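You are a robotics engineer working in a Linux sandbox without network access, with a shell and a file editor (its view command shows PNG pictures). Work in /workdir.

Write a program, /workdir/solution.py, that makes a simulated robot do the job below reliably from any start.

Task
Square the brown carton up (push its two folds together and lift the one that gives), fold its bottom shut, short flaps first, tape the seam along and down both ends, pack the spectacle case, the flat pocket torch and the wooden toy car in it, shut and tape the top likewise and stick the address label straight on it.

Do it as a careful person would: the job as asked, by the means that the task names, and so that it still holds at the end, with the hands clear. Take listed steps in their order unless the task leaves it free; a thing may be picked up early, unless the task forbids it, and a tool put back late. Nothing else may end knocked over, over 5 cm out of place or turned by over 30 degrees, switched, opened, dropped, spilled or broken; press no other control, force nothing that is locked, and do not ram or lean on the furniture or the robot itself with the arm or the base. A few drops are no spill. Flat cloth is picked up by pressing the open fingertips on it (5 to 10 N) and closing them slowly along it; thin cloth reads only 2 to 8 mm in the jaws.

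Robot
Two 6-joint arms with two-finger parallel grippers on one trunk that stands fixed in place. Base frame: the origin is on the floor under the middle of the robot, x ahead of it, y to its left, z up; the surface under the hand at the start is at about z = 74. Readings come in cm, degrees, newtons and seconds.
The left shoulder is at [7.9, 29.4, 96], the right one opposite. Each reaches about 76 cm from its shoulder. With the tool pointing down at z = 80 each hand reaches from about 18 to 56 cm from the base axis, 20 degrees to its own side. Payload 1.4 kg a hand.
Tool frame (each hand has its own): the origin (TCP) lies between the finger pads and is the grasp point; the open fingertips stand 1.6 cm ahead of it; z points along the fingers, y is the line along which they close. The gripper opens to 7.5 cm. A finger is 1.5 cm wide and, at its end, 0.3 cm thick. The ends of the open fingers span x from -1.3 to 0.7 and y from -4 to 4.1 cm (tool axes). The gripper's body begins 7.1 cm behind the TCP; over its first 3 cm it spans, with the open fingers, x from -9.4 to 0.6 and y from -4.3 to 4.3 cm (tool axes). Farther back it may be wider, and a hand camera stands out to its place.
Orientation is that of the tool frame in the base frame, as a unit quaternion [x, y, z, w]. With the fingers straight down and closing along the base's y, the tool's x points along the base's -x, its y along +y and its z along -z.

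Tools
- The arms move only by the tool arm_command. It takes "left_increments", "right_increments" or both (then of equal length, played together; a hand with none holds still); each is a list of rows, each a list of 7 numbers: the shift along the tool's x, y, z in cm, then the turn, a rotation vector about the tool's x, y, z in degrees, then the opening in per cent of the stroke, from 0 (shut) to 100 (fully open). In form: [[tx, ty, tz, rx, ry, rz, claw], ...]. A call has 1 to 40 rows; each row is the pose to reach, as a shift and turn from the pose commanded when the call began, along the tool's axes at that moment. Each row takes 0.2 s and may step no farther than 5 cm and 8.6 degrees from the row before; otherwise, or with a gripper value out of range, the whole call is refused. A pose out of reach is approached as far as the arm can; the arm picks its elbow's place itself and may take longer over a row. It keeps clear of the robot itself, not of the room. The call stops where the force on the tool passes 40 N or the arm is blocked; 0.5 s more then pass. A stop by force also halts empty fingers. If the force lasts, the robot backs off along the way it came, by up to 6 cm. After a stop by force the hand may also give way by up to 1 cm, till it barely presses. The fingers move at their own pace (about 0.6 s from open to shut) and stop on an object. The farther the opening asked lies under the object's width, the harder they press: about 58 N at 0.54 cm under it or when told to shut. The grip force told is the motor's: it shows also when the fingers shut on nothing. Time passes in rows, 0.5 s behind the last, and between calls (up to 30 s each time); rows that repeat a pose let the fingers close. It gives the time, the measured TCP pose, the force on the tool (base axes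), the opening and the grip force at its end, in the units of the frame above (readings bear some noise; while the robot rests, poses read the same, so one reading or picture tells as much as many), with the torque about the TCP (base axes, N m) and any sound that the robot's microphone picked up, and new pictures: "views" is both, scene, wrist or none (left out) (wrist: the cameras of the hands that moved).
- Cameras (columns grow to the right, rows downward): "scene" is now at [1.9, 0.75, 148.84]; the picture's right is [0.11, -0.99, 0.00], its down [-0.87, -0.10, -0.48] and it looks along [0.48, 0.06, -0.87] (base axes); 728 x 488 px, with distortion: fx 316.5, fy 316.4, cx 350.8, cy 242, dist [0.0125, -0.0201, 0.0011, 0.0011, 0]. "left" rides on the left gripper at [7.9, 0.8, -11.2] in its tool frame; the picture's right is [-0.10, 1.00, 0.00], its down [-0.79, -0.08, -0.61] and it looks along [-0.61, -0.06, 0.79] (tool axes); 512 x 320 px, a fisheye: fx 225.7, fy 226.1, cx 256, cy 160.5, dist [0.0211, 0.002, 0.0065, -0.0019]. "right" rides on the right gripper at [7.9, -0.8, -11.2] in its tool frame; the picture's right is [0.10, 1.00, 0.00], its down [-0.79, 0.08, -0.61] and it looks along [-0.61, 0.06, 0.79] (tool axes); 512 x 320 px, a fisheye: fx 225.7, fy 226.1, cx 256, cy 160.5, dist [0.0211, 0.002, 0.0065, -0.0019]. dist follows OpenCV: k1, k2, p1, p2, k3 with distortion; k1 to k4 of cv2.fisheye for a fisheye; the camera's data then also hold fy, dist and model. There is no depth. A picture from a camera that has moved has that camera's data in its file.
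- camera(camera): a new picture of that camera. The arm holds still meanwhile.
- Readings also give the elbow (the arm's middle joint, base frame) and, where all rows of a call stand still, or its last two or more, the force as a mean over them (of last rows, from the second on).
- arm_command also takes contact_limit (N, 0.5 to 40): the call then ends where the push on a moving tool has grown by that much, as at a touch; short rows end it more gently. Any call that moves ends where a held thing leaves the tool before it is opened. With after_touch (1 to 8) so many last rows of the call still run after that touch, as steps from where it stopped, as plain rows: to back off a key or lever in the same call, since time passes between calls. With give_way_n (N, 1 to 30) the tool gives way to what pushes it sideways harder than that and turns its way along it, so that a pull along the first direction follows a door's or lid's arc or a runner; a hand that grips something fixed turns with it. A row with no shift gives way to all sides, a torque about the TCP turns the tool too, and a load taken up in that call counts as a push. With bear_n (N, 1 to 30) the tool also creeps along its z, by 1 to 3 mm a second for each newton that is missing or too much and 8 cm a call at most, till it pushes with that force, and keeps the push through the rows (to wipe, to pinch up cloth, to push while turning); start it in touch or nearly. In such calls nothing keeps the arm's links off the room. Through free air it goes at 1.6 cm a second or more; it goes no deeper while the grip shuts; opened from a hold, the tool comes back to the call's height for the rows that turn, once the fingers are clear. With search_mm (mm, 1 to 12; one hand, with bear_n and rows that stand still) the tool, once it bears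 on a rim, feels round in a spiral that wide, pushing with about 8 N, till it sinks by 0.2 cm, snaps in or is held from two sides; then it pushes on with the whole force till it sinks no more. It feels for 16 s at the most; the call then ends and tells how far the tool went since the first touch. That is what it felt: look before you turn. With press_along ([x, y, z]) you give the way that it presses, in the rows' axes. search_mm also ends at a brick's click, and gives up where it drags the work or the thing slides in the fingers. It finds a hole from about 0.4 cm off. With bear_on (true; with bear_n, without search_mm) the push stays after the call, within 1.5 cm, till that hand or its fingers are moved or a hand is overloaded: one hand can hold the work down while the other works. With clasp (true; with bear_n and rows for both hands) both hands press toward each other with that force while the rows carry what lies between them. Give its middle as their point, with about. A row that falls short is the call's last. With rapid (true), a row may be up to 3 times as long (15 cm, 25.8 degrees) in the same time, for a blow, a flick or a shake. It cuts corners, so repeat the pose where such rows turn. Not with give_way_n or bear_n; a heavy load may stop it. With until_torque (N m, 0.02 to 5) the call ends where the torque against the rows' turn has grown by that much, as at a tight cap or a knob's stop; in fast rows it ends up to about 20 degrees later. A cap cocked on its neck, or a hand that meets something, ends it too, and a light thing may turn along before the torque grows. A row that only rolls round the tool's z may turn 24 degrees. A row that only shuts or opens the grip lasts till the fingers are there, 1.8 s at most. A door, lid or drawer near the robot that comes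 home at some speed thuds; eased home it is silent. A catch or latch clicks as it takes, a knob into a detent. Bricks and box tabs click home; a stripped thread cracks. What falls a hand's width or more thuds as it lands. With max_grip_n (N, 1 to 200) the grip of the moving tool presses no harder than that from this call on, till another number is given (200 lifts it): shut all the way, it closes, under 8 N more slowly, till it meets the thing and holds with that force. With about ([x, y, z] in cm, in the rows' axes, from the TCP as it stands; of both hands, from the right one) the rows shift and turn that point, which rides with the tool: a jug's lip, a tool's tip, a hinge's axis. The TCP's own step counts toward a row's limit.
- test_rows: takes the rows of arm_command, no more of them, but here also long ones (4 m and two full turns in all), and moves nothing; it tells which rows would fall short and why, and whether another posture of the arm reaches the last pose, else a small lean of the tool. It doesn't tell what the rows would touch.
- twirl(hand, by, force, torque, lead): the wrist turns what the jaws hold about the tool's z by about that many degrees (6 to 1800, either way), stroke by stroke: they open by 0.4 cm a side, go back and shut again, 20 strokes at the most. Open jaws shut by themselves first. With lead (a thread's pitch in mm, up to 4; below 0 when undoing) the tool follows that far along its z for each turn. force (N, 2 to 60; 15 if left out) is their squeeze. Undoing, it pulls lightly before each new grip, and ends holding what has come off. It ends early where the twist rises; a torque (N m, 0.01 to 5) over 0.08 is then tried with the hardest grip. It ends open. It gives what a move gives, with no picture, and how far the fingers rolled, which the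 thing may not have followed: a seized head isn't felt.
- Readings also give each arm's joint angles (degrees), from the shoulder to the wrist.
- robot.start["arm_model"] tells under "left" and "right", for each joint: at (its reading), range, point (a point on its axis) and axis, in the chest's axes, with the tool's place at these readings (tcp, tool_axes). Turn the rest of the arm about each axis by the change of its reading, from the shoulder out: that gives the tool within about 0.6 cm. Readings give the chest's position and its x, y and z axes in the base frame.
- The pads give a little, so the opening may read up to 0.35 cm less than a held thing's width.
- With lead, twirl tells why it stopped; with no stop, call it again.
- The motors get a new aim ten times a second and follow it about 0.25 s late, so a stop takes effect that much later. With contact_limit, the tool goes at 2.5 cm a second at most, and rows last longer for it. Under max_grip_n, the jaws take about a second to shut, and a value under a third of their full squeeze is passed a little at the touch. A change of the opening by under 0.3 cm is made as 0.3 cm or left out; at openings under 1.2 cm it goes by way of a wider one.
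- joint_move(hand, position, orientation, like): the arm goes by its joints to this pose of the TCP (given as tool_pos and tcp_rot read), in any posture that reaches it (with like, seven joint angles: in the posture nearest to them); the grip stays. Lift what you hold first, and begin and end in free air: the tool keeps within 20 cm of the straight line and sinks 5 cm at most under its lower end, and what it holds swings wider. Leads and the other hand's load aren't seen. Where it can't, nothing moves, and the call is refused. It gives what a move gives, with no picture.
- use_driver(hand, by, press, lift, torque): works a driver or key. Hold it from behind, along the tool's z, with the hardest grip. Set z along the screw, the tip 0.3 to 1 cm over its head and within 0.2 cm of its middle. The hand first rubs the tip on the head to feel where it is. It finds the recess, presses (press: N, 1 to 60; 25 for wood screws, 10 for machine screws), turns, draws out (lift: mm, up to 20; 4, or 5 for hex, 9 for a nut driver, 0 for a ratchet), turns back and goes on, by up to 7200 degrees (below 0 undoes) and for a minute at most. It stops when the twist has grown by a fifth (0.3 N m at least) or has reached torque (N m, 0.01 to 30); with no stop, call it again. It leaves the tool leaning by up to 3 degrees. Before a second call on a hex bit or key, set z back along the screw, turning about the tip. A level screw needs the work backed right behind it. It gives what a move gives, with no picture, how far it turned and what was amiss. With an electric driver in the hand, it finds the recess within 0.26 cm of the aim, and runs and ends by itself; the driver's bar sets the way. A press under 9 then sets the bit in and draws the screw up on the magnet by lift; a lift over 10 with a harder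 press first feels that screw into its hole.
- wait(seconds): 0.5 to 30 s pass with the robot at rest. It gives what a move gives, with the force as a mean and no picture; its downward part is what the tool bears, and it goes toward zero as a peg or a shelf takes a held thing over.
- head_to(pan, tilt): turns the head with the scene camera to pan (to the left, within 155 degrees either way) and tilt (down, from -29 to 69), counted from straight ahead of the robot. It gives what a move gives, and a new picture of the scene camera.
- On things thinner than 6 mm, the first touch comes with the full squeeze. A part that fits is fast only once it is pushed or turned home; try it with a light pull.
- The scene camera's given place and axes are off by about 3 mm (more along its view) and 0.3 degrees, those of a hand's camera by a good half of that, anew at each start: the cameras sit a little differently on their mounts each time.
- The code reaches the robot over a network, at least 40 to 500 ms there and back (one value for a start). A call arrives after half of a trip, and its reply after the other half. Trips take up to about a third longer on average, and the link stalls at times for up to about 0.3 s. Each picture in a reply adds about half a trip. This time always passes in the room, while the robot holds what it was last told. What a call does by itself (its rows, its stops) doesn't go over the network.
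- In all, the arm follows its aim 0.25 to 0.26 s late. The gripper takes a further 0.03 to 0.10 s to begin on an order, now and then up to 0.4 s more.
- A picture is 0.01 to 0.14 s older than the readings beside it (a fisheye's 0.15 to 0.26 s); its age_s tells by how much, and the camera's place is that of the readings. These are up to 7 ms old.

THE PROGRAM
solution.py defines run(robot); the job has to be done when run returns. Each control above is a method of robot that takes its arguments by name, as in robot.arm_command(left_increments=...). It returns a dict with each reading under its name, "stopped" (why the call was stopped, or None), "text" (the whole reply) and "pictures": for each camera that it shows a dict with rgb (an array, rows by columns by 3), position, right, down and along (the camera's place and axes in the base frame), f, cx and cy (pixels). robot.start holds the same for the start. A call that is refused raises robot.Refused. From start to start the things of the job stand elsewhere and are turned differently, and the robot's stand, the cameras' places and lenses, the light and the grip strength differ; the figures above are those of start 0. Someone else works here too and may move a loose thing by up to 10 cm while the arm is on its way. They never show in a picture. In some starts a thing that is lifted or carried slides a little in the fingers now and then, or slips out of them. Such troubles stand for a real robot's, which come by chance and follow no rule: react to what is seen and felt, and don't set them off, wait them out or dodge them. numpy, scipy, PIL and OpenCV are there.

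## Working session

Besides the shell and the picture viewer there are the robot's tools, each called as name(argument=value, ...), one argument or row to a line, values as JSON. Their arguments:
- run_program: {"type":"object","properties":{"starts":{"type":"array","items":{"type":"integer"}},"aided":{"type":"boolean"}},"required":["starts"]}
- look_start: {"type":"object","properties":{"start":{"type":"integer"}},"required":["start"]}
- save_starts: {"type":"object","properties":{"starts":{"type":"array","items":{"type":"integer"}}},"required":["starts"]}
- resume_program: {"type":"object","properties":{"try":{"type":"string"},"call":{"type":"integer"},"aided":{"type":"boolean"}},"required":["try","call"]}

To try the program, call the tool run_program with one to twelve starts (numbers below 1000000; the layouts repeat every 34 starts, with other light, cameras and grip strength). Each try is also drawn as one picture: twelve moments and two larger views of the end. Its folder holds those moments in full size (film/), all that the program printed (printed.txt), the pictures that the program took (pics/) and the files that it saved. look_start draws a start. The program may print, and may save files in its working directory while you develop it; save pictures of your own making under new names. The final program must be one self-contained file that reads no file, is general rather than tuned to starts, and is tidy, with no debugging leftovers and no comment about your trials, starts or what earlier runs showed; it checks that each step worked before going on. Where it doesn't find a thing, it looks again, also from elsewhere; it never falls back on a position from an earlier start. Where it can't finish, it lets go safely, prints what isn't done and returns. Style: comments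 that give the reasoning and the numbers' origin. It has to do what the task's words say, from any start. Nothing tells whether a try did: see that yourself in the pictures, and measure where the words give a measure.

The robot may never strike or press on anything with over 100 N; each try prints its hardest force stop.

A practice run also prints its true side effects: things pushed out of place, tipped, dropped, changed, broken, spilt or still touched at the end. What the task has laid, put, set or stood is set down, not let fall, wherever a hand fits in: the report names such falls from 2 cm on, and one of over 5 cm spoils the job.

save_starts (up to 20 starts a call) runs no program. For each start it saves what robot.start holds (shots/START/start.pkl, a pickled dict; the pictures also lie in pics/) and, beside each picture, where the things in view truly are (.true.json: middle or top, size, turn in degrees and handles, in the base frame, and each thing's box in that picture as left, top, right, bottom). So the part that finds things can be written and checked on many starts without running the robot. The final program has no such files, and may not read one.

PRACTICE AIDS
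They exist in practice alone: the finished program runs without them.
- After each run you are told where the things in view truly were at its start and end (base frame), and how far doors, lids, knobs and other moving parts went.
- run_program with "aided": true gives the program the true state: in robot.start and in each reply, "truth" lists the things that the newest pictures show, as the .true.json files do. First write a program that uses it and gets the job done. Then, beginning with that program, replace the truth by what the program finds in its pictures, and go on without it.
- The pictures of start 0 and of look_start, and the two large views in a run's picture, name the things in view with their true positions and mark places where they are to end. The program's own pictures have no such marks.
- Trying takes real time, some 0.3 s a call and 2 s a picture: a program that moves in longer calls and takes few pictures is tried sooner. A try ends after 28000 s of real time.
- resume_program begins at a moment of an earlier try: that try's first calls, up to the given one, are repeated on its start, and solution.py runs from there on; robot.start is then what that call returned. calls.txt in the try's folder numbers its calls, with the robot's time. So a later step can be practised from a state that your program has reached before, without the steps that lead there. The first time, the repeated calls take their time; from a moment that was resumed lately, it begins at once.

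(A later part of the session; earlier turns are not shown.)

```bash
cd /workdir; cat src/model.py; sed -n 1,140p src/see.py
```

```text
# ---------------------------------------------------------------- shapes
TABLE = 74.0
TIP = vec(-0.3, 0, 1.6)  # middle of the finger ends in the tool frame


class Block:
    """A box in the room: the pose of its middle and its half sizes."""

    def __init__(self, T, size):
        self.T, self.half = T, np.asarray(size, float) / 2

    def distance(self, pts):
        d = np.abs((pts - self.T[:3, 3]) @ self.T[:3, :3]) - self.half
        return np.linalg.norm(np.maximum(d, 0), axis=-1) + np.minimum(d.max(-1), 0)

    def balls(self, radius=1.5):
        """Balls that roughly fill the block."""
        radius = min(radius, *self.half)
        rows = [np.linspace(radius - h, h - radius, int(np.ceil(h / 2))) if h > 2 else [0] for h in self.half]
        middles = apply(self.T, list(itertools.product(*rows)))
        return np.column_stack([middles, np.full(len(middles), radius)])


def filled(blocks):
    return np.vstack([block.balls() for block in blocks])


# The stand with the plate that carries the arms, and the mast of the head. They are measured in the scene picture;
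# the robot keeps another 1.8 cm round the stand.
TRUNK = [Block(pose([4.3, 0, 71.3]), (24, 86, 40)), Block(pose([-3, 0, 120]), (8, 8, 62))]

# Balls (x, y, z, radius) that cover a finger, with y counted from its pad, and the rest of a hand.
FINGER = np.array([[0.3, 0.15, 1.35, 0.25], [-1, 0.15, 1.35, 0.25], [0.1, 0.5, -1.5, 0.5], [-3.1, 0.5, -1.5, 0.5],
                   [-1.5, 0.5, -1.5, 0.5], *([x, 0.7, -3.1, 0.7] for x in (-0.1, -1.9, -3.7, -5.5)),
                   *([x, 1.0, -4.8, 1.0] for x in (-0.3, -2.3, -4.4, -6.4)), [-8.4, 1.0, -5.2, 1.0]])
FINGER_ENDS = [i + first for first in (0, len(FINGER)) for i in range(3)]
PALM = np.array([[x, y, -8.3, 1.4] for x in (-0.6, -4.4, -8.2) for y in (-3.1, 0, 3.1)]
                + [[-4.4, 0, -12.5, 3.6], [-4.4, 0, -16.6, 4.0], [3, 0, -11.8, 1.0], [8.2, 0, -11.8, 2.4]])


def balls(hand, q, opening=0.0):
    """Balls that cover the hand and the arm, in the base frame."""
    T, joints = chain(hand, q)
    finger = FINGER + vec(0, opening / 2, 0, 0)
    local = np.vstack([finger, finger * vec(1, -1, 1, 1), PALM])
    shoulder, elbow, wrist = joints[:3]
    motor = joints[3] + 7 * rot(Z, q[0]) @ rot(Y, sum(q[1:4])) @ Z
    arm = [[*motor, 3.3], [*wrist, 4.5], [*elbow, 5.5]] + [[*(elbow + (wrist - elbow) * t), 4.5] for t in (0.25, 0.5, 0.75)]
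    arm += [[*(shoulder + (elbow - shoulder) * t), 4.0] for t in (0.5, 0.75)]
    return np.vstack([np.column_stack([apply(T, local[:, :3]), local[:, 3]]), arm])


def room(b, blocks):
    """Least distance between balls and blocks."""
    return min([(k.distance(b[:, :3]) - b[:, 3]).min() for k in blocks], default=99.0)


def apart(a, b):
    """Least distance between two sets of balls."""
    return (np.linalg.norm(a[:, None, :3] - b[None, :, :3], axis=-1) - a[:, None, 3] - b[None, :, 3]).min()


def between(a, b):
    """Room between two arms, less what the robot itself keeps: 1.5 cm, and 4.8 round an elbow and a square forearm.

    The last 49 balls are the arm's own; any before them cover what it holds, of which the robot knows nothing.
    """
    kept = np.full((len(a), len(b)), 1.5)
    kept[-6:-2, -49:] = kept[-49:, -6:-2] = 4.8
    return (np.linalg.norm(a[:, None, :3] - b[None, :, :3], axis=-1) - a[:, None, 3] - b[None, :, 3] - kept).min()


def own_room(hand, b):
    """Distance of the hand and forearm from the trunk, and of the hand from the arm's own shoulder and upper arm."""
    own = np.vstack([b[-2:], [[*BASE[hand], 6.0]]])
    return min(room(b[:-2], TRUNK), apart(b[:-6], own))


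# The carton's inner sizes, the length of its flaps and the card's thickness. The creases of the
# short flaps lie one card lower than those of the long ones, which are to lie on top.
LENGTH, WIDTH, HEIGHT, FLAP, CARD = 22.0, 16.0, 10.1, 8.0, 0.35


class Carton:
    """The carton: x runs along the seam and z toward the end that is worked on.

    Its sides are counted round z from +x on, so that 0 and 2 are the short ones. The flaps' angles
    are 0 when open and 90 when shut; None stands for an end that is taped or of no interest.
    """

    def __init__(self, T, shear=90, upper=(0, 0, 0, 0), lower=(0, 0, 0, 0)):
        self.T, self.shear, self.upper, self.lower = T, shear, upper, lower
        self.middle, self.seam, self.axis = T[:3, 3], T[:3, 0], T[:3, 2]
        self.across = rot(self.axis, shear) @ self.seam

    def but(self, **changes):
        return Carton(**{**dict(T=self.T, shear=self.shear, upper=self.upper, lower=self.lower), **changes})

    def side(self, k):
        """Middle of a wall's inner face, the way along it, the way out of it, and its length."""
        sign = 1 if k < 2 else -1
        if k % 2:
            p, along, length = self.across * WIDTH / 2, -self.seam, LENGTH
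        else:
            p, along, length = self.seam * LENGTH / 2, self.across, WIDTH
        return self.middle + sign * p, sign * along, sign * cross(along, self.axis), length

    def flap(self, k, angle, end=1):
        """Middle of a flap's crease, the way from there to its edge, and the way out of its outer face."""
        p, _, out, _ = self.side(k)
        up = end * self.axis
        crease = p + up * (HEIGHT / 2 - (0 if k % 2 else 0.4))
        return crease, up * cos(angle) - out * sin(angle), out * cos(angle) + up * sin(angle)

    def hinge(self, k, angle=None):
        """The frame of an upper flap: x runs along its crease, z from there toward its edge."""
        crease, edge, face = self.flap(k, self.upper[k] if angle is None else angle)
        return pose(crease + CARD / 2 * face, frame(edge, x=self.side(k)[1]))

    def folded(self, k, angle):
        return self.but(upper=(*self.upper[:k], angle, *self.upper[k + 1:]))

    def on_flap(self, k, angle, reach, along=0.0, above=0.0):
        """A point on or above the outer face of an upper flap."""
        crease, edge, face = self.flap(k, angle)
        return crease + reach * edge + along * self.side(k)[1] + (CARD + above) * face

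    def blocks(self, held=None):
        """The walls and the open flaps, without an upper flap that is held."""
        found = []
        for k in range(4):
            p, along, out, length = self.side(k)
            found.append(Block(pose(p + out * CARD / 2, frame(out, x=along)), (length, HEIGHT, CARD)))
            for end, angles in ((1, self.upper), (-1, self.lower)):
                if angles is not None and (end, k) != (1, held):
                    crease, edge, face = self.flap(k, angles[k], end)
                    middle = crease + edge * FLAP / 2 + face * CARD / 2
                    found.append(Block(pose(middle, frame(face, x=along)), (length, FLAP, CARD)))
        return found

    def panels(self):
        """The corners of each wall, open flap and shut end."""
        found = []
        for k in range(4):
            p, along, out, length = self.side(k)
            ends = np.outer((-1, 1), along * length / 2)
            found.append(np.vstack([p + out * CARD + ends + e * self.axis * HEIGHT / 2 for e in (1, -1)]))
            for end, angles in ((1, self.upper), (-1, self.lower)):
                if angles is not None:
                    crease, edge, face = self.flap(k, angles[k], end)
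                    found.append(np.vstack([crease + face * CARD + ends * 0.97 + r * edge for r in (0, FLAP)]))
        walls = np.vstack(found[::len(found) // 4])
        for end, angles in ((1, self.upper), (-1, self.lower)):
            if angles is None:
                found.append(walls[end * (walls - self.middle) @ self.axis > 0] + end * CARD * self.axis)
        return found

    def moved(self, shift=0 * Z, yaw=0.0):
        return self.but(T=shifted(turned(self.T, Z, yaw, self.middle), shift))

    def resting(self, above=0.0):
        """The same carton with its lowest point on the table, or so far above it."""
        return self.moved((TABLE + above - np.vstack(self.panels())[:, 2].min()) * Z)

    def hull(self):
        """Solid blocks round the body and round the flaps of each end, for moves through free air."""
        found = [Block(self.T, (LENGTH + 2 * CARD + WIDTH * abs(cos(self.shear)), WIDTH + 2 * CARD, HEIGHT))]
        for end, angles in ((1, self.upper), (-1, self.lower)):
            if angles is not None:
                height = FLAP * max(0.05, max(cos(a) for a in angles))
                wider = 2 * FLAP * max(0, sin(-min(angles)))
                size = (2 * found[0].half[0] + wider, 2 * found[0].half[1] + wider, height)
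                found.append(Block(self.T @ pose([0, 0, end * (HEIGHT + height) / 2]), size))
        return found


# ---------------------------------------------------------------- seeing
# Colours as log(red / green) and log(blue / green), less those of the table. That cancels the
# light and the camera's cast: what is left varies by about 0.03.
TINTS = {"table": (0, 0), "card": (0.4, -0.16), "tape": (0.6, -0.5), "red": (0.98, 0.28), "blue": (-0.22, 0.55),
         "lime": (-0.6, -0.5), "grey": (0.17, 0.17), "floor": (0.7, 0)}


def log_colours(rgb):
    c = np.log(cv2.GaussianBlur(rgb, (0, 0), 0.8).astype(np.float32) + 4)
    return np.dstack([c[..., 0] - c[..., 1], c[..., 2] - c[..., 1], c[..., 1]])


def table_colour(rgb):
    """The colour of the dull green table, or None if hardly any of it shows."""
    c = log_colours(rgb)
    green = (np.abs(c[..., 0] + 0.18) < 0.15) & (np.abs(c[..., 1] + 0.3) < 0.2)
    return np.median(c[green], 0) if green.mean() > 0.03 else None


def corners(block):
    return apply(block.T, np.array(list(itertools.product((-1, 1), repeat=3))) * block.half)


def prism(T, outline, low, high):
    """The points of an outline in the xy plane of T, at two heights."""
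    return apply(T, [[x, y, z] for x, y in outline for z in (low, high)])


def oblong(length, width, round_by=0.0):
    return [(i * (length / 2 - a), j * (width / 2 - b)) for i in (-1, 1) for j in (-1, 1)
            for a, b in ((round_by, 0), (0, round_by))]


def circle(x, y, radius):
    return [(x + radius * cos(a), y + radius * sin(a)) for a in range(0, 360, 20)]


def lying(x, y, yaw):
    return pose([x, y, TABLE], rot(Z, yaw))


def grown(mask, by):
    return cv2.dilate(mask.astype(np.uint8), cv2.getStructuringElement(cv2.MORPH_ELLIPSE, (2 * by + 1,) * 2)) > 0


class Sight(View):
    """A view whose pixels are sorted by colour. Things are found by fitting their outlines to these."""

    def __init__(self, pic, table, tcp=None):
        super().__init__(pic)
        self.tcp = tcp  # of the hand that carries the camera
        c = log_colours(self.rgb) - table
        self.light = c[..., 2]
        self.kinds = np.argmin([np.hypot(c[..., 0] - a, c[..., 1] - b) for a, b in TINTS.values()], 0)
        # The fingers are so dark that their tint means nothing.
        self.kinds[self.light < -2.0] = list(TINTS).index("grey")

    def mask(self, *names):
        return np.isin(self.kinds, [list(TINTS).index(name) for name in names])

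    def draw(self, solids, window=None, zoom=1):
        """The silhouette of convex solids, each given by its points, within a window (x, y, width, height)."""
        x, y, w, h = window or (0, 0, *self.kinds.shape[::-1])
        canvas = np.zeros((h * zoom, w * zoom), np.uint8)
        px = ((self.project(np.vstack(solids)) - (x, y) + 0.5) * zoom - 0.5) * 16
        for part in np.split(px.round().astype(np.int32), np.cumsum([len(s) for s in solids])[:-1]):
            cv2.fillConvexPoly(canvas, cv2.convexHull(part), 1, shift=4)
        return canvas

    def behind(self, spheres, margin=1.5):
        """The pixels that these balls may cover."""
        cube = np.array([unit(d) for d in itertools.product((-1, 0, 1), repeat=3) if any(d)])
        ahead = [b for b in spheres if (b[:3] - self.T[:3, 3]) @ self.T[:3, 2] > b[3] + margin]
        return self.draw([b[:3] + (b[3] + margin) * cube for b in ahead]) > 0 if ahead else self.kinds < 0

    def blobs(self, mask, z, least):
        """The middles, on the level z, of the three largest patches that cover at least so many square cm."""
        _, _, stats, middles = cv2.connectedComponentsWithStats(mask.astype(np.uint8))
        found = []
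        for i in 1 + np.argsort(-stats[1:, 4])[:3]:
            p = self.on_plane(middles[i], z * Z)[0]
            if stats[i, 4] * (np.linalg.norm(p - self.T[:3, 3]) / self.K[0, 0]) ** 2 > least:
                found.append(p)
        return found

    def fit(self, score, solids, starts, spread):
        """The parameters whose silhouette gathers the most score (1 for the thing, -1 against it, 0 unknown).

        The search begins at the best of the starts; what the picture leaves open stays there. Also gives
        the shares of the silhouette that speak for it and against it.
        """
        score, spread = score.astype(np.float32), np.asarray(spread, float)
        start = np.asarray(max(starts, key=lambda p: score[self.draw(solids(*p)) > 0].sum()), float)
        window = cv2.boundingRect(grown(self.draw(solids(*start)), 25).astype(np.uint8))
        x, y, w, h = window
        if not w:
            return start, 0.0, 1.0
        zoom = 3 if w * h < 12000 else 2
        fine = cv2.resize(score[y:y + h, x:x + w], None, fx=zoom, fy=zoom)

        def loss(p):
            inside = self.draw(solids(*p), window, zoom)
            return 5 * np.sum(((p - start) / spread) ** 2) - cv2.mean(fine, inside)[0] * cv2.countNonZero(inside) / zoom**2

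        best = start
        for size in (1, -0.5, 0.25):
            simplex = np.vstack([best, best + np.diag(spread * size)])
            options = dict(initial_simplex=simplex, xatol=0.05, fatol=0.5, maxfev=70 * len(start))
            best = minimize(loss, best, method="Nelder-Mead", options=options).x
        inside = fine[self.draw(solids(*best), window, zoom) > 0]
        return (best, np.mean(inside > 0.5), np.mean(inside < -0.5)) if len(inside) else (start, 0.0, 1.0)

    def search(self, score, solids, seeds, yaws, least, long=False):
        """The pose on the table of a thing whose solids(pose) lie round one of the seeds, or None.

        A hand is tilted by some degrees against its reading. To its camera the table then seems tilted, which would
        misplace a long thing by 3 cm if it were not fitted too.
        """
        def seen(x, y, yaw, *tilt):
            T = lying(x, y, yaw)
            return solids(pose(self.tcp, from_rotvec([*tilt, 0])) @ shifted(T, -self.tcp) if tilt else T)

        count = 5 if long and self.fisheye else 3
        for p in seeds:
            found, share, against = self.fit(score, seen, [(p[0], p[1], yaw, 0, 0)[:count] for yaw in yaws], (2, 2, 12, 3, 3)[:count])
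            if share > least and against < max(0.12, 0.25 * share):
                return lying(*found[:3])
        return None

    def dark_line(self, T, length, piece, ground):
        """The sharpest dark line that runs along x within 3 cm of the origin of T, with such ground on both sides.
        Gives its y, and by how much the best piece of it is darker."""
        xs, ys = np.arange(-length / 2, length / 2, 0.25), np.arange(-3.8, 3.8, 0.1)
        px = self.project(apply(T, [[x, y, 0] for x in xs for y in ys])).reshape(len(xs), len(ys), 2).astype(np.float32)
        light, ground = (cv2.remap(image.astype(np.float32), px, None, cv2.INTER_LINEAR) for image in (self.light, ground))
        depth = (np.minimum(light[:, :-16], light[:, 16:]) - light[:, 8:-8]) * (ground[:, :-16] * ground[:, 16:] > 0.99)
        depth = cv2.blur(depth, (3, 4 * piece), borderType=cv2.BORDER_CONSTANT).max(0)
        return ys[8 + depth.argmax()], depth.max()
```

```bash
cd /workdir; cat tools/handover.py; ./py tools/handover.py 078 | head -50; cat tools/lg.py
```

```text
import sys,pickle,glob,os,numpy as np
from scipy.spatial.transform import Rotation as R
for d in sorted(sum([glob.glob('/workdir/runs/%s*'%a) for a in sys.argv[1:]],[])):
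    if not os.path.exists(d+'/log.pkl'): continue
    L=pickle.load(open(d+'/log.pkl','rb'))
    def tr(i): return {x['name'].replace('brown carton ',''):x for x in L[i].get('truth') or []}
    tip=lambda i,h:np.array(L[i][h+'_tool_pos'])+R.from_quat(L[i][h+'_tcp_rot']).apply([0,0,1.6])
    for e,l in enumerate(L):
        if 'left_cmd' in l and 'right_cmd' in l and 1.3<l['left_grip_width']<1.8 and L[e-1]['left_grip_width']<.6:
            j=max(k for k in range(e) if 'left_cmd' in L[k])
            t=tr(j); 
            if 'brown carton' not in t: continue
            end='top' if 'left top flap' in t and t['left top flap']['now']>40 else 'bottom'
            g=lambda k:'/'.join(str(round(tr(k)[f'{n} {end} flap']['now'])) if f'{n} {end} flap' in tr(k) else '-' for n in('front','back'))
            lag=lambda k:'%.1f(%d)'%(L[k]['left_tool_pos'][2]-L[k]['left_cmd'][2,3],L[k]['left_ft_force'][2]) if 'left_cmd' in L[k] else '-'
            c0,c1=t['brown carton'],tr(min(e+5,len(L)-1)).get('brown carton',t['brown carton'])
            print(os.path.basename(d).ljust(12),e,end[:3],'fold',g(j-1),lag(j-1),g(j),lag(j),'z',c0['centre'][2],'felt',g(e-1),'%.1f'%tip(e-1,'right')[2],'eased',g(e),'%.1f'%tip(e,'right')[2],'out',g(e+1),'pressed',g(e+2),'rest',g(e+5),'mv',np.round(np.subtract(c1['centre'],c0['centre'])[:2]),c1['yaw']-c0['yaw'])
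078_start0   233 bot fold -17/71 1.9(8) -17/71 3.6(13) z 87.7 felt -17/73 95.4 eased -17/68 95.0 out -17/68 pressed -17/90 rest -17/51 mv [-1.  0.] -1.0
078_start0   256 bot fold 69/50 1.0(3) 71/50 1.6(3) z 87.6 felt 74/50 94.8 eased 74/50 94.7 out 74/50 pressed 90/50 rest 52/50 mv [0. 0.] 2.0
078_start1   186 bot fold -17/75 0.9(5) -17/75 1.7(7) z 87.5 felt -17/76 94.7 eased -17/73 94.5 out -17/73 pressed -17/90 rest -17/51 mv [-0. -0.] 0.0
078_start1   208 bot fold 67/50 1.1(2) 70/50 1.6(3) z 88.3 felt 73/50 94.8 eased 70/50 94.6 out 70/50 pressed 90/50 rest 52/50 mv [1. 0.] 1.0
078_start1   507 top fold 76/-18 0.9(7) 76/-18 1.8(11) z 79.4 felt 76/-18 86.3 eased 75/-18 86.1 out 78/-18 pressed 90/-18 rest 51/-18 mv [ 0. -0.] -1.0
078_start1   532 top fold 50/70 0.4(1) 50/71 0.8(1) z 79.2 felt 50/75 86.5 eased 50/76 86.2 out 50/76 pressed 50/90 rest 50/52 mv [0. 0.] 0.0
078_start10  231 bot fold -17/73 0.9(3) -17/73 1.7(7) z 87.2 felt -17/73 94.8 eased -17/72 94.8 out -17/74 pressed -17/90 rest -17/50 mv [-0. -0.] 0.0
078_start10  256 bot fold 72/48 1.3(2) 76/48 2.1(4) z 87.8 felt 78/48 93.9 eased 76/48 93.9 out 78/48 pressed 90/48 rest 52/48 mv [1. 0.] 0.0
078_start17  178 bot fold -18/73 0.7(0) -18/76 1.0(1) z 87.1 felt -18/77 94.5 eased -18/76 94.5 out -18/79 pressed -18/90 rest -18/51 mv [-0. -0.] 0.0
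078_start17  202 bot fold 70/48 1.1(4) 74/48 1.7(3) z 87.5 felt 76/48 94.3 eased 77/48 94.1 out 78/48 pressed 90/48 rest 52/48 mv [1. 0.] 2.0
078_start17  455 top fold 75/-17 0.4(2) 77/-17 0.7(1) z 79.7 felt 78/-17 86.2 eased 79/-17 86.0 out 82/-17 pressed 90/-16 rest 51/-16 mv [-0.  0.] 1.0
078_start17  480 top fold 51/73 0.7(3) 51/74 1.1(4) z 79.2 felt 51/75 86.4 eased 51/78 86.1 out 51/79 pressed 51/90 rest 51/53 mv [0. 0.] 0.0
078_start20  131 bot fold -16/70 1.9(9) -16/71 3.6(12) z 87.8 felt -16/71 95.9 eased -16/64 95.5 out -16/63 pressed -16/90 rest -16/51 mv [-1.  0.] 0.0
078_start20  156 bot fold 70/48 1.8(2) 74/48 2.6(6) z 87.7 felt 74/48 94.3 eased 73/48 94.3 out 76/48 pressed 90/48 rest 52/48 mv [1. 0.] 2.0
078_start22  153 bot fold -18/67 2.5(10) -18/68 4.5(16) z 87.6 felt -18/68 96.0 eased -18/62 95.9 out -18/44 pressed -18/37 rest -18/36 mv [-6. -0.] -9.0
078_start22  189 bot fold 63/31 3.6(12) 66/31 6.4(14) z 90.4 felt 67/31 96.5 eased 60/31 95.6 out 58/31 pressed 81/31 rest 57/31 mv [-0.  2.] -2.0
078_start3   140 bot fold -18/70 0.2(2) -18/72 0.2(1) z 87.1 felt -18/76 93.7 eased -18/75 93.5 out -18/75 pressed -18/90 rest -18/50 mv [-0.  0.] 0.0
078_start3   165 bot fold 74/47 0.2(2) 76/47 0.3(2) z 87.8 felt 78/47 93.9 eased 77/47 93.7 out 77/47 pressed 90/47 rest 52/47 mv [1. 0.] 2.0
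078_start4   141 bot fold -17/75 1.2(6) -17/75 2.4(6) z 87.4 felt -17/75 94.1 eased -17/74 93.9 out -17/75 pressed -17/90 rest -17/51 mv [-0. -0.] 0.0
078_start4   167 bot fold 68/50 1.8(4) 71/50 3.1(2) z 87.9 felt 75/50 93.6 eased 75/50 93.5 out 76/50 pressed 90/50 rest 52/50 mv [1. 0.] 2.0
078_start4   566 top fold 76/-16 0.8(4) 76/-16 1.4(3) z 79.3 felt 77/-16 85.8 eased 76/-16 85.8 out 80/-16 pressed 90/-16 rest 50/-16 mv [-0.  1.] 1.0
078_start4   593 top fold 50/73 0.9(2) 50/74 1.7(1) z 79.2 felt 50/75 85.7 eased 50/76 85.6 out 50/78 pressed 50/90 rest 50/50 mv [0. 0.] 0.0
078_start7   278 bot fold -18/69 2.3(10) -18/69 4.3(17) z 87.7 felt -18/70 96.1 eased -18/60 95.8 out -18/54 pressed -18/48 rest -18/46 mv [-6.  4.] -11.0
078_start8   186 bot fold -16/66 3.1(15) -16/68 5.2(20) z 88.4 felt -16/69 97.2 eased -16/64 96.6 out -16/63 pressed -16/82 rest -16/62 mv [-1.  1.] 3.0
# ./py tools/lg.py RUN [i j]: tips, tool z, commands and forces of a run's log
import sys,pickle,glob,numpy as np
exec(open('/workdir/src/geo.py').read()); TIP=vec(-0.3,0,1.6); np.set_printoptions(precision=1,suppress=True,linewidth=200)
L=pickle.load(open((glob.glob(f'/workdir/runs/{sys.argv[1]}*')[0] if '_start' not in sys.argv[1] else f'/workdir/runs/{sys.argv[1]}')+'/log.pkl','rb'))
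a,b=(int(sys.argv[2]),int(sys.argv[3])) if len(sys.argv)>3 else (0,len(L))
for i in range(a,min(b+1,len(L))):
    r=L[i]
    for h in HANDS:
        if h+'_cmd' in r:
            T=pose(r[h+'_tool_pos'],Rot.from_quat(r[h+'_tcp_rot']).as_matrix()); C=r[h+'_cmd']; z=T[:3,2]
            print(i,f"t{r['t']:.0f}",h[0],'tip',apply(T,TIP),'lag',apply(T,TIP)-apply(C,TIP),'az %.0f p %.0f'%(bearing(z),90-acos(-z[2])),'y',T[:3,1],'F',np.round(r[h+'_ft_force']),'w',r[h+'_grip_width'],r.get('tag',''))
```

```bash
cd /workdir; cat tools/slides.py; ./py tools/slides.py 078 | head -40; cat tools/layover.py; ./py tools/layover.py 078 | head -30; grep -n "def loaded" -A22 src/geo.py
```

```text
import sys,glob,os,re
for d in sorted(sum([glob.glob('/workdir/runs/%s*'%a) for a in sys.argv[1:]],[])):
    L=open(d+'/printed.txt').read().split('\n')
    for i,l in enumerate(L):
        if l.startswith('== slide_to'):
            j=i
            while L[j-1].startswith('   seen') or L[j-1].startswith('  plan') or L[j-1].startswith('#'): j-=1
            rows=[re.match(r'\s+seen \[(.*?)\] (\S+) ',x) for x in L[j:i]]
            if sum(map(bool,rows))>1: print(os.path.basename(d)[2:].replace('start',''),l.split()[2],' > '.join('%s %s %s'%(*r[1].split()[:2],r[2]) for r in rows if r),'z',[r for r in rows if r][0][1].split()[2])
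8_0 #268 47.3 -22.3 -53 > 42.7 -19.4 -46 z 87.
8_1 #220 47.4 -22.1 -58 > 41.9 -19.2 -49 z 87.
8_1 #544 46.6 -22.8 -59 > 43. -18.8 -51 z 79.4
8_10 #268 47.3 -22. -56 > 43.7 -19.3 -49 z 87.
8_17 #214 46.7 -22.4 -55 > 42.5 -18.7 -47 z 87.
8_17 #388 45.5 -23.9 -67 > 46.1 -22.4 -60 z 79.4
8_17 #497 46.5 -23.2 -56 > 43.5 -18.1 -55 > 43.5 -18.1 -55 > 42. -19.5 -47 z 79.4
8_20 #168 48.5 -21.3 -54 > 42.5 -19.2 -48 z 87.
8_22 #174 36.4 -26.9 -69 > 37.6 -26.4 -63 > 37.7 -26.7 -63 > 38.4 -25.7 -58 > 38.5 -25.9 -58 > 39.7 -24.7 -57 z 87.
8_22 #209 47.2 -19.4 -59 > 47.1 -19.3 -59 > 46.2 -18. -52 > 46.3 -18.1 -52 > 38.8 -24.2 -47 z 87.
8_3 #177 46.1 -22.7 -55 > 42.1 -19.1 -47 z 87.
8_4 #189 48.2 -22.2 -56 > 45.2 -16.7 -54 > 45.1 -16.5 -53 > 39.7 -21.5 -48 > 39.7 -21.5 -48 > 41.3 -19.8 -48 z 87.
8_4 #269 43. -20. -43 > 43.1 -20.1 -43 > 42.1 -19.3 -47 z 87.
8_4 #340 43.7 -19.7 -44 > 43.8 -19.8 -44 > 42.6 -18.8 -52 z 87.
8_4 #615 47.5 -22.2 -57 > 44.9 -17.1 -55 > 45. -17. -56 > 44.4 -17.2 -51 > 44.4 -17.3 -50 > 38.1 -23.1 -42 z 79.4
import sys,pickle,glob,os,numpy as np
from scipy.spatial.transform import Rotation as R
np.set_printoptions(precision=2,suppress=True)
for d in sorted(sum([glob.glob('/workdir/runs/%s*'%a) for a in sys.argv[1:]],[])):
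    if not os.path.exists(d+'/log.pkl'): continue
    L=pickle.load(open(d+'/log.pkl','rb'))
    def tr(i): return {x['name'].replace('brown carton ',''):x for x in L[i].get('truth') or []}.get('brown carton')
    for e,l in enumerate(L):
        if l.get('tag')=='lay_over':
            js=[k for k in range(e-8,e) if 'left_cmd' in L[k] and 'right_cmd' in L[k]]
            if len(js)<2: continue
            j=js[-2]; mid=j-1; c=tr(j-2)
            if not c or not tr(mid) or not tr(j): continue
            seam=np.array([np.cos(np.radians(c['yaw'])),np.sin(np.radians(c['yaw'])),0])
            s=''
            for h,sg in(('left',1),('right',-1)):
                M=R.from_quat(L[mid][h+'_tcp_rot']).as_matrix(); s+=' %s in-tool %s F %.0f'%(h[0],M.T@seam*sg,-sg*seam@L[mid][h+'_ft_force'])
            print(os.path.basename(d).ljust(12),e,s,'mid z',tr(mid)['centre'][2],'tilt',tr(mid)['tilt'],'end z',tr(j)['centre'][2],tr(j)['tilt'])
078_start1   296  l in-tool [ 0.02 -0.8   0.6 ] F 16 r in-tool [-0.02 -0.85  0.52] F 14 mid z 89.5 tilt 92 end z 87.1 90
078_start1   306  l in-tool [ 0.01 -0.8   0.6 ] F 14 r in-tool [-0.02 -0.86  0.51] F 13 mid z 89.5 tilt 92 end z 87.1 90
078_start1   315  l in-tool [-0.45 -0.01  0.89] F 16 r in-tool [0.04 0.86 0.52] F 14 mid z 91.9 tilt 166 end z 90.5 180
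078_start17  284  l in-tool [ 0.05 -0.78  0.63] F 15 r in-tool [-0.1  -0.87  0.49] F 14 mid z 93.6 tilt 157 end z 90.5 180
078_start20  244  l in-tool [ 0.02 -0.79  0.61] F 14 r in-tool [-0.01 -0.89  0.45] F 13 mid z 89.6 tilt 94 end z 87.1 90
078_start20  253  l in-tool [-0.46 -0.    0.89] F 9 r in-tool [-0.05 -0.85  0.52] F 12 mid z 90.1 tilt 142 end z 79.2 90
078_start3   244  l in-tool [ 0.02 -0.8   0.61] F 14 r in-tool [ 0.01 -0.9   0.44] F 15 mid z 89.4 tilt 92 end z 87.1 90
078_start3   254  l in-tool [ 0.01 -0.79  0.61] F 17 r in-tool [ 0.01 -0.86  0.51] F 14 mid z 89.3 tilt 92 end z 87.1 90
078_start3   264  l in-tool [-0.33 -0.07  0.94] F 18 r in-tool [ 0.03 -0.87  0.49] F 16 mid z 90.1 tilt 91 end z 87.1 90
078_start3   274  l in-tool [-0.34 -0.21  0.92] F 20 r in-tool [0.07 0.86 0.51] F 19 mid z 91.9 tilt 97 end z 87.1 90
078_start4   408  l in-tool [ 0.02 -0.78  0.62] F 12 r in-tool [-0.01 -0.85  0.52] F 13 mid z 90.2 tilt 102 end z 87.1 90
078_start4   417  l in-tool [-0.45 -0.02  0.89] F 13 r in-tool [-0.04 -0.8   0.6 ] F 11 mid z 91.2 tilt 156 end z 90.5 180
229:def loaded(hand, T, *pushes):
230-    """The command under which the soft arm stands at T while it exerts each (force, point)."""
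231-    q = solve(hand, T)[0]
232-    J = jacobian(hand, q)
233-    torque = sum(J[:3].T @ force + J[3:].T @ cross(at - T[:3, 3], force) for force, at in pushes) / 100
234-    return chain(hand, q + np.degrees(torque / STIFFNESS))[0]
```

```bash
cd /workdir; ./py tools/lg.py 078_start4 168 189 | cut -c1-170; ./py tools/lg.py 078_start17 481 497 | cut -c1-170
```

```text
168 t410 l tip [ 36.7 -13.3  94.9] lag [ 0.  0. -0.] az -56 p 14 y [ 0.2  0.4 -0.9] F [ 1. -1. -1.] w 1.6 
169 t411 r tip [ 47.7 -27.6  92.2] lag [1.1 0.1 0.9] az -30 p 65 y [0.5 0.9 0. ] F [-2.  1. 13.] w 0.0 
171 t424 r tip [ 47.4 -27.7  99. ] lag [-0.  -0.  -0.2] az -30 p 65 y [0.5 0.9 0. ] F [-2. -1. -2.] w 0.0 
172 t428 r tip [  9.4 -54.4 102.1] lag [-0.  -0.  -0.3] az -84 p 80 y [ 1.   0.1 -0. ] F [ 0. -2.  1.] w 0.0 
174 t436 l tip [  9.6  54.4 102.3] lag [ 0.1  0.1 -0. ] az 81 p 80 y [-1.   0.1 -0. ] F [ 0.  1. -2.] w 1.6 shut_end
175 t443 l tip [39.8 -9.5 87.1] lag [-0.   0.3  0. ] az -40 p 26 y [0.7 0.5 0.5] F [ 0. -1.  0.] w 0.0 
176 t447 r tip [ 56.3 -34.5  87. ] lag [-0.   0.  -0.1] az 62 p 27 y [0.4 0.3 0.9] F [ 1. -2. -0.] w 0.0 
178 t455 l tip [32.6 -8.6 89.1] lag [ 0.1 -0.1  0. ] az -40 p 25 y [0.7 0.5 0.5] F [ 2. -2. -0.] w 0.0 
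178 t455 r tip [ 52.4 -30.6  89. ] lag [-0.   0.  -0.1] az 62 p 27 y [0.4 0.3 0.9] F [-2.  2.  1.] w 0.0 
180 t460 l tip [36.4 -4.6 87. ] lag [ 0.   0.1 -0. ] az -53 p 45 y [-0.4  0.6 -0.7] F [-1.  0.  2.] w 0.0 
181 t462 r tip [ 54.1 -28.8  86.9] lag [ 0.  -0.1 -0.1] az 70 p 26 y [0.4 0.3 0.9] F [-4.  2.  1.] w 0.0 
183 t470 l tip [ 29.5 -11.6  89. ] lag [-0.  -0.1 -0. ] az -54 p 45 y [-0.4  0.6 -0.7] F [ 2. -2.  0.] w 0.0 
183 t470 r tip [ 51.5 -31.4  89.2] lag [-0.1  0.1  0.1] az 70 p 26 y [0.4 0.3 0.9] F [-3.  2. -0.] w 0.0 
185 t472 l tip [ 29.6 -10.4  87.2] lag [-0.1  0.1  0.2] az -48 p 45 y [-0.5  0.5 -0.7] F [1. 1. 2.] w 0.0 
186 t473 r tip [ 49.8 -32.4  87.2] lag [0.2 0.2 0.1] az 70 p 27 y [0.4 0.3 0.9] F [-1.  0.  0.] w 0.0 
188 t481 l tip [31.5 -9.6 89.1] lag [ 0.  -0.1  0. ] az -48 p 45 y [-0.5  0.5 -0.7] F [ 1. -0.  1.] w 0.0 
188 t481 r tip [ 53.5 -29.5  89. ] lag [-0.1  0.  -0. ] az 70 p 27 y [0.4 0.3 0.9] F [-4.  2.  0.] w 0.0 
481 t1099 l tip [ 37.1 -13.2  86.4] lag [0.1 0.  0. ] az -61 p 13 y [ 0.2  0.3 -0.9] F [ 2. -1. -2.] w 1.57 
482 t1100 r tip [ 46.7 -28.   84.9] lag [ 0.8 -0.1  1. ] az -59 p 65 y [0.9 0.5 0. ] F [ 0.  1. 19.] w 0.0 
484 t1113 r tip [ 46.4 -28.4  91.2] lag [-0.2 -0.2 -0.3] az -60 p 65 y [ 0.9  0.5 -0. ] F [ 1.  1. -1.] w 0.0 
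485 t1117 r tip [  9.3 -54.3 102.1] lag [-0.1  0.  -0.2] az -84 p 80 y [ 1.   0.1 -0. ] F [-0. -1.  0.] w 0.0 
487 t1124 l tip [  9.3  54.4 102.2] lag [-0.1  0.1 -0.1] az 81 p 80 y [-1.   0.1 -0. ] F [ 0. -2. -1.] w 1.57 shut_end
488 t1131 l tip [ 38.1 -10.8  79.4] lag [-0.1  0.  -0. ] az -56 p 30 y [ 0.8  0.6 -0. ] F [1. 0. 1.] w 0.0 
489 t1136 r tip [ 54.7 -35.5  79.3] lag [-0.1  0.1 -0.1] az 73 p 38 y [-0.8  0.5  0.4] F [-3.  2.  1.] w 0.0 
491 t1143 l tip [32.5 -8.4 81.3] lag [-0.   0.  -0.1] az -57 p 30 y [0.8 0.5 0. ] F [ 1. -1. -1.] w 0.0 
491 t1143 r tip [ 52.4 -30.5  81.4] lag [-0.1  0.   0. ] az 73 p 38 y [-0.8  0.5  0.4] F [-2.  1.  0.] w 0.0 
493 t1145 l tip [34.9 -5.7 79.4] lag [-0.1  0.1 -0. ] az -55 p 30 y [ 0.8  0.6 -0. ] F [ 0. -1.  2.] w 0.0 
494 t1146 r tip [ 52.1 -30.4  79.4] lag [ 0.1 -0.1 -0. ] az 80 p 36 y [-0.8  0.4  0.4] F [-2.  2.  0.] w 0.0 
496 t1153 l tip [ 30.2 -11.3  81.4] lag [-0.  -0.1  0. ] az -55 p 30 y [0.8 0.6 0. ] F [ 1. -1. -1.] w 0.0 
496 t1153 r tip [ 52.7 -30.7  81.4] lag [-0.1 -0.  -0. ] az 80 p 36 y [-0.8  0.4  0.4] F [-4.  1.  0.] w 0.0 
```

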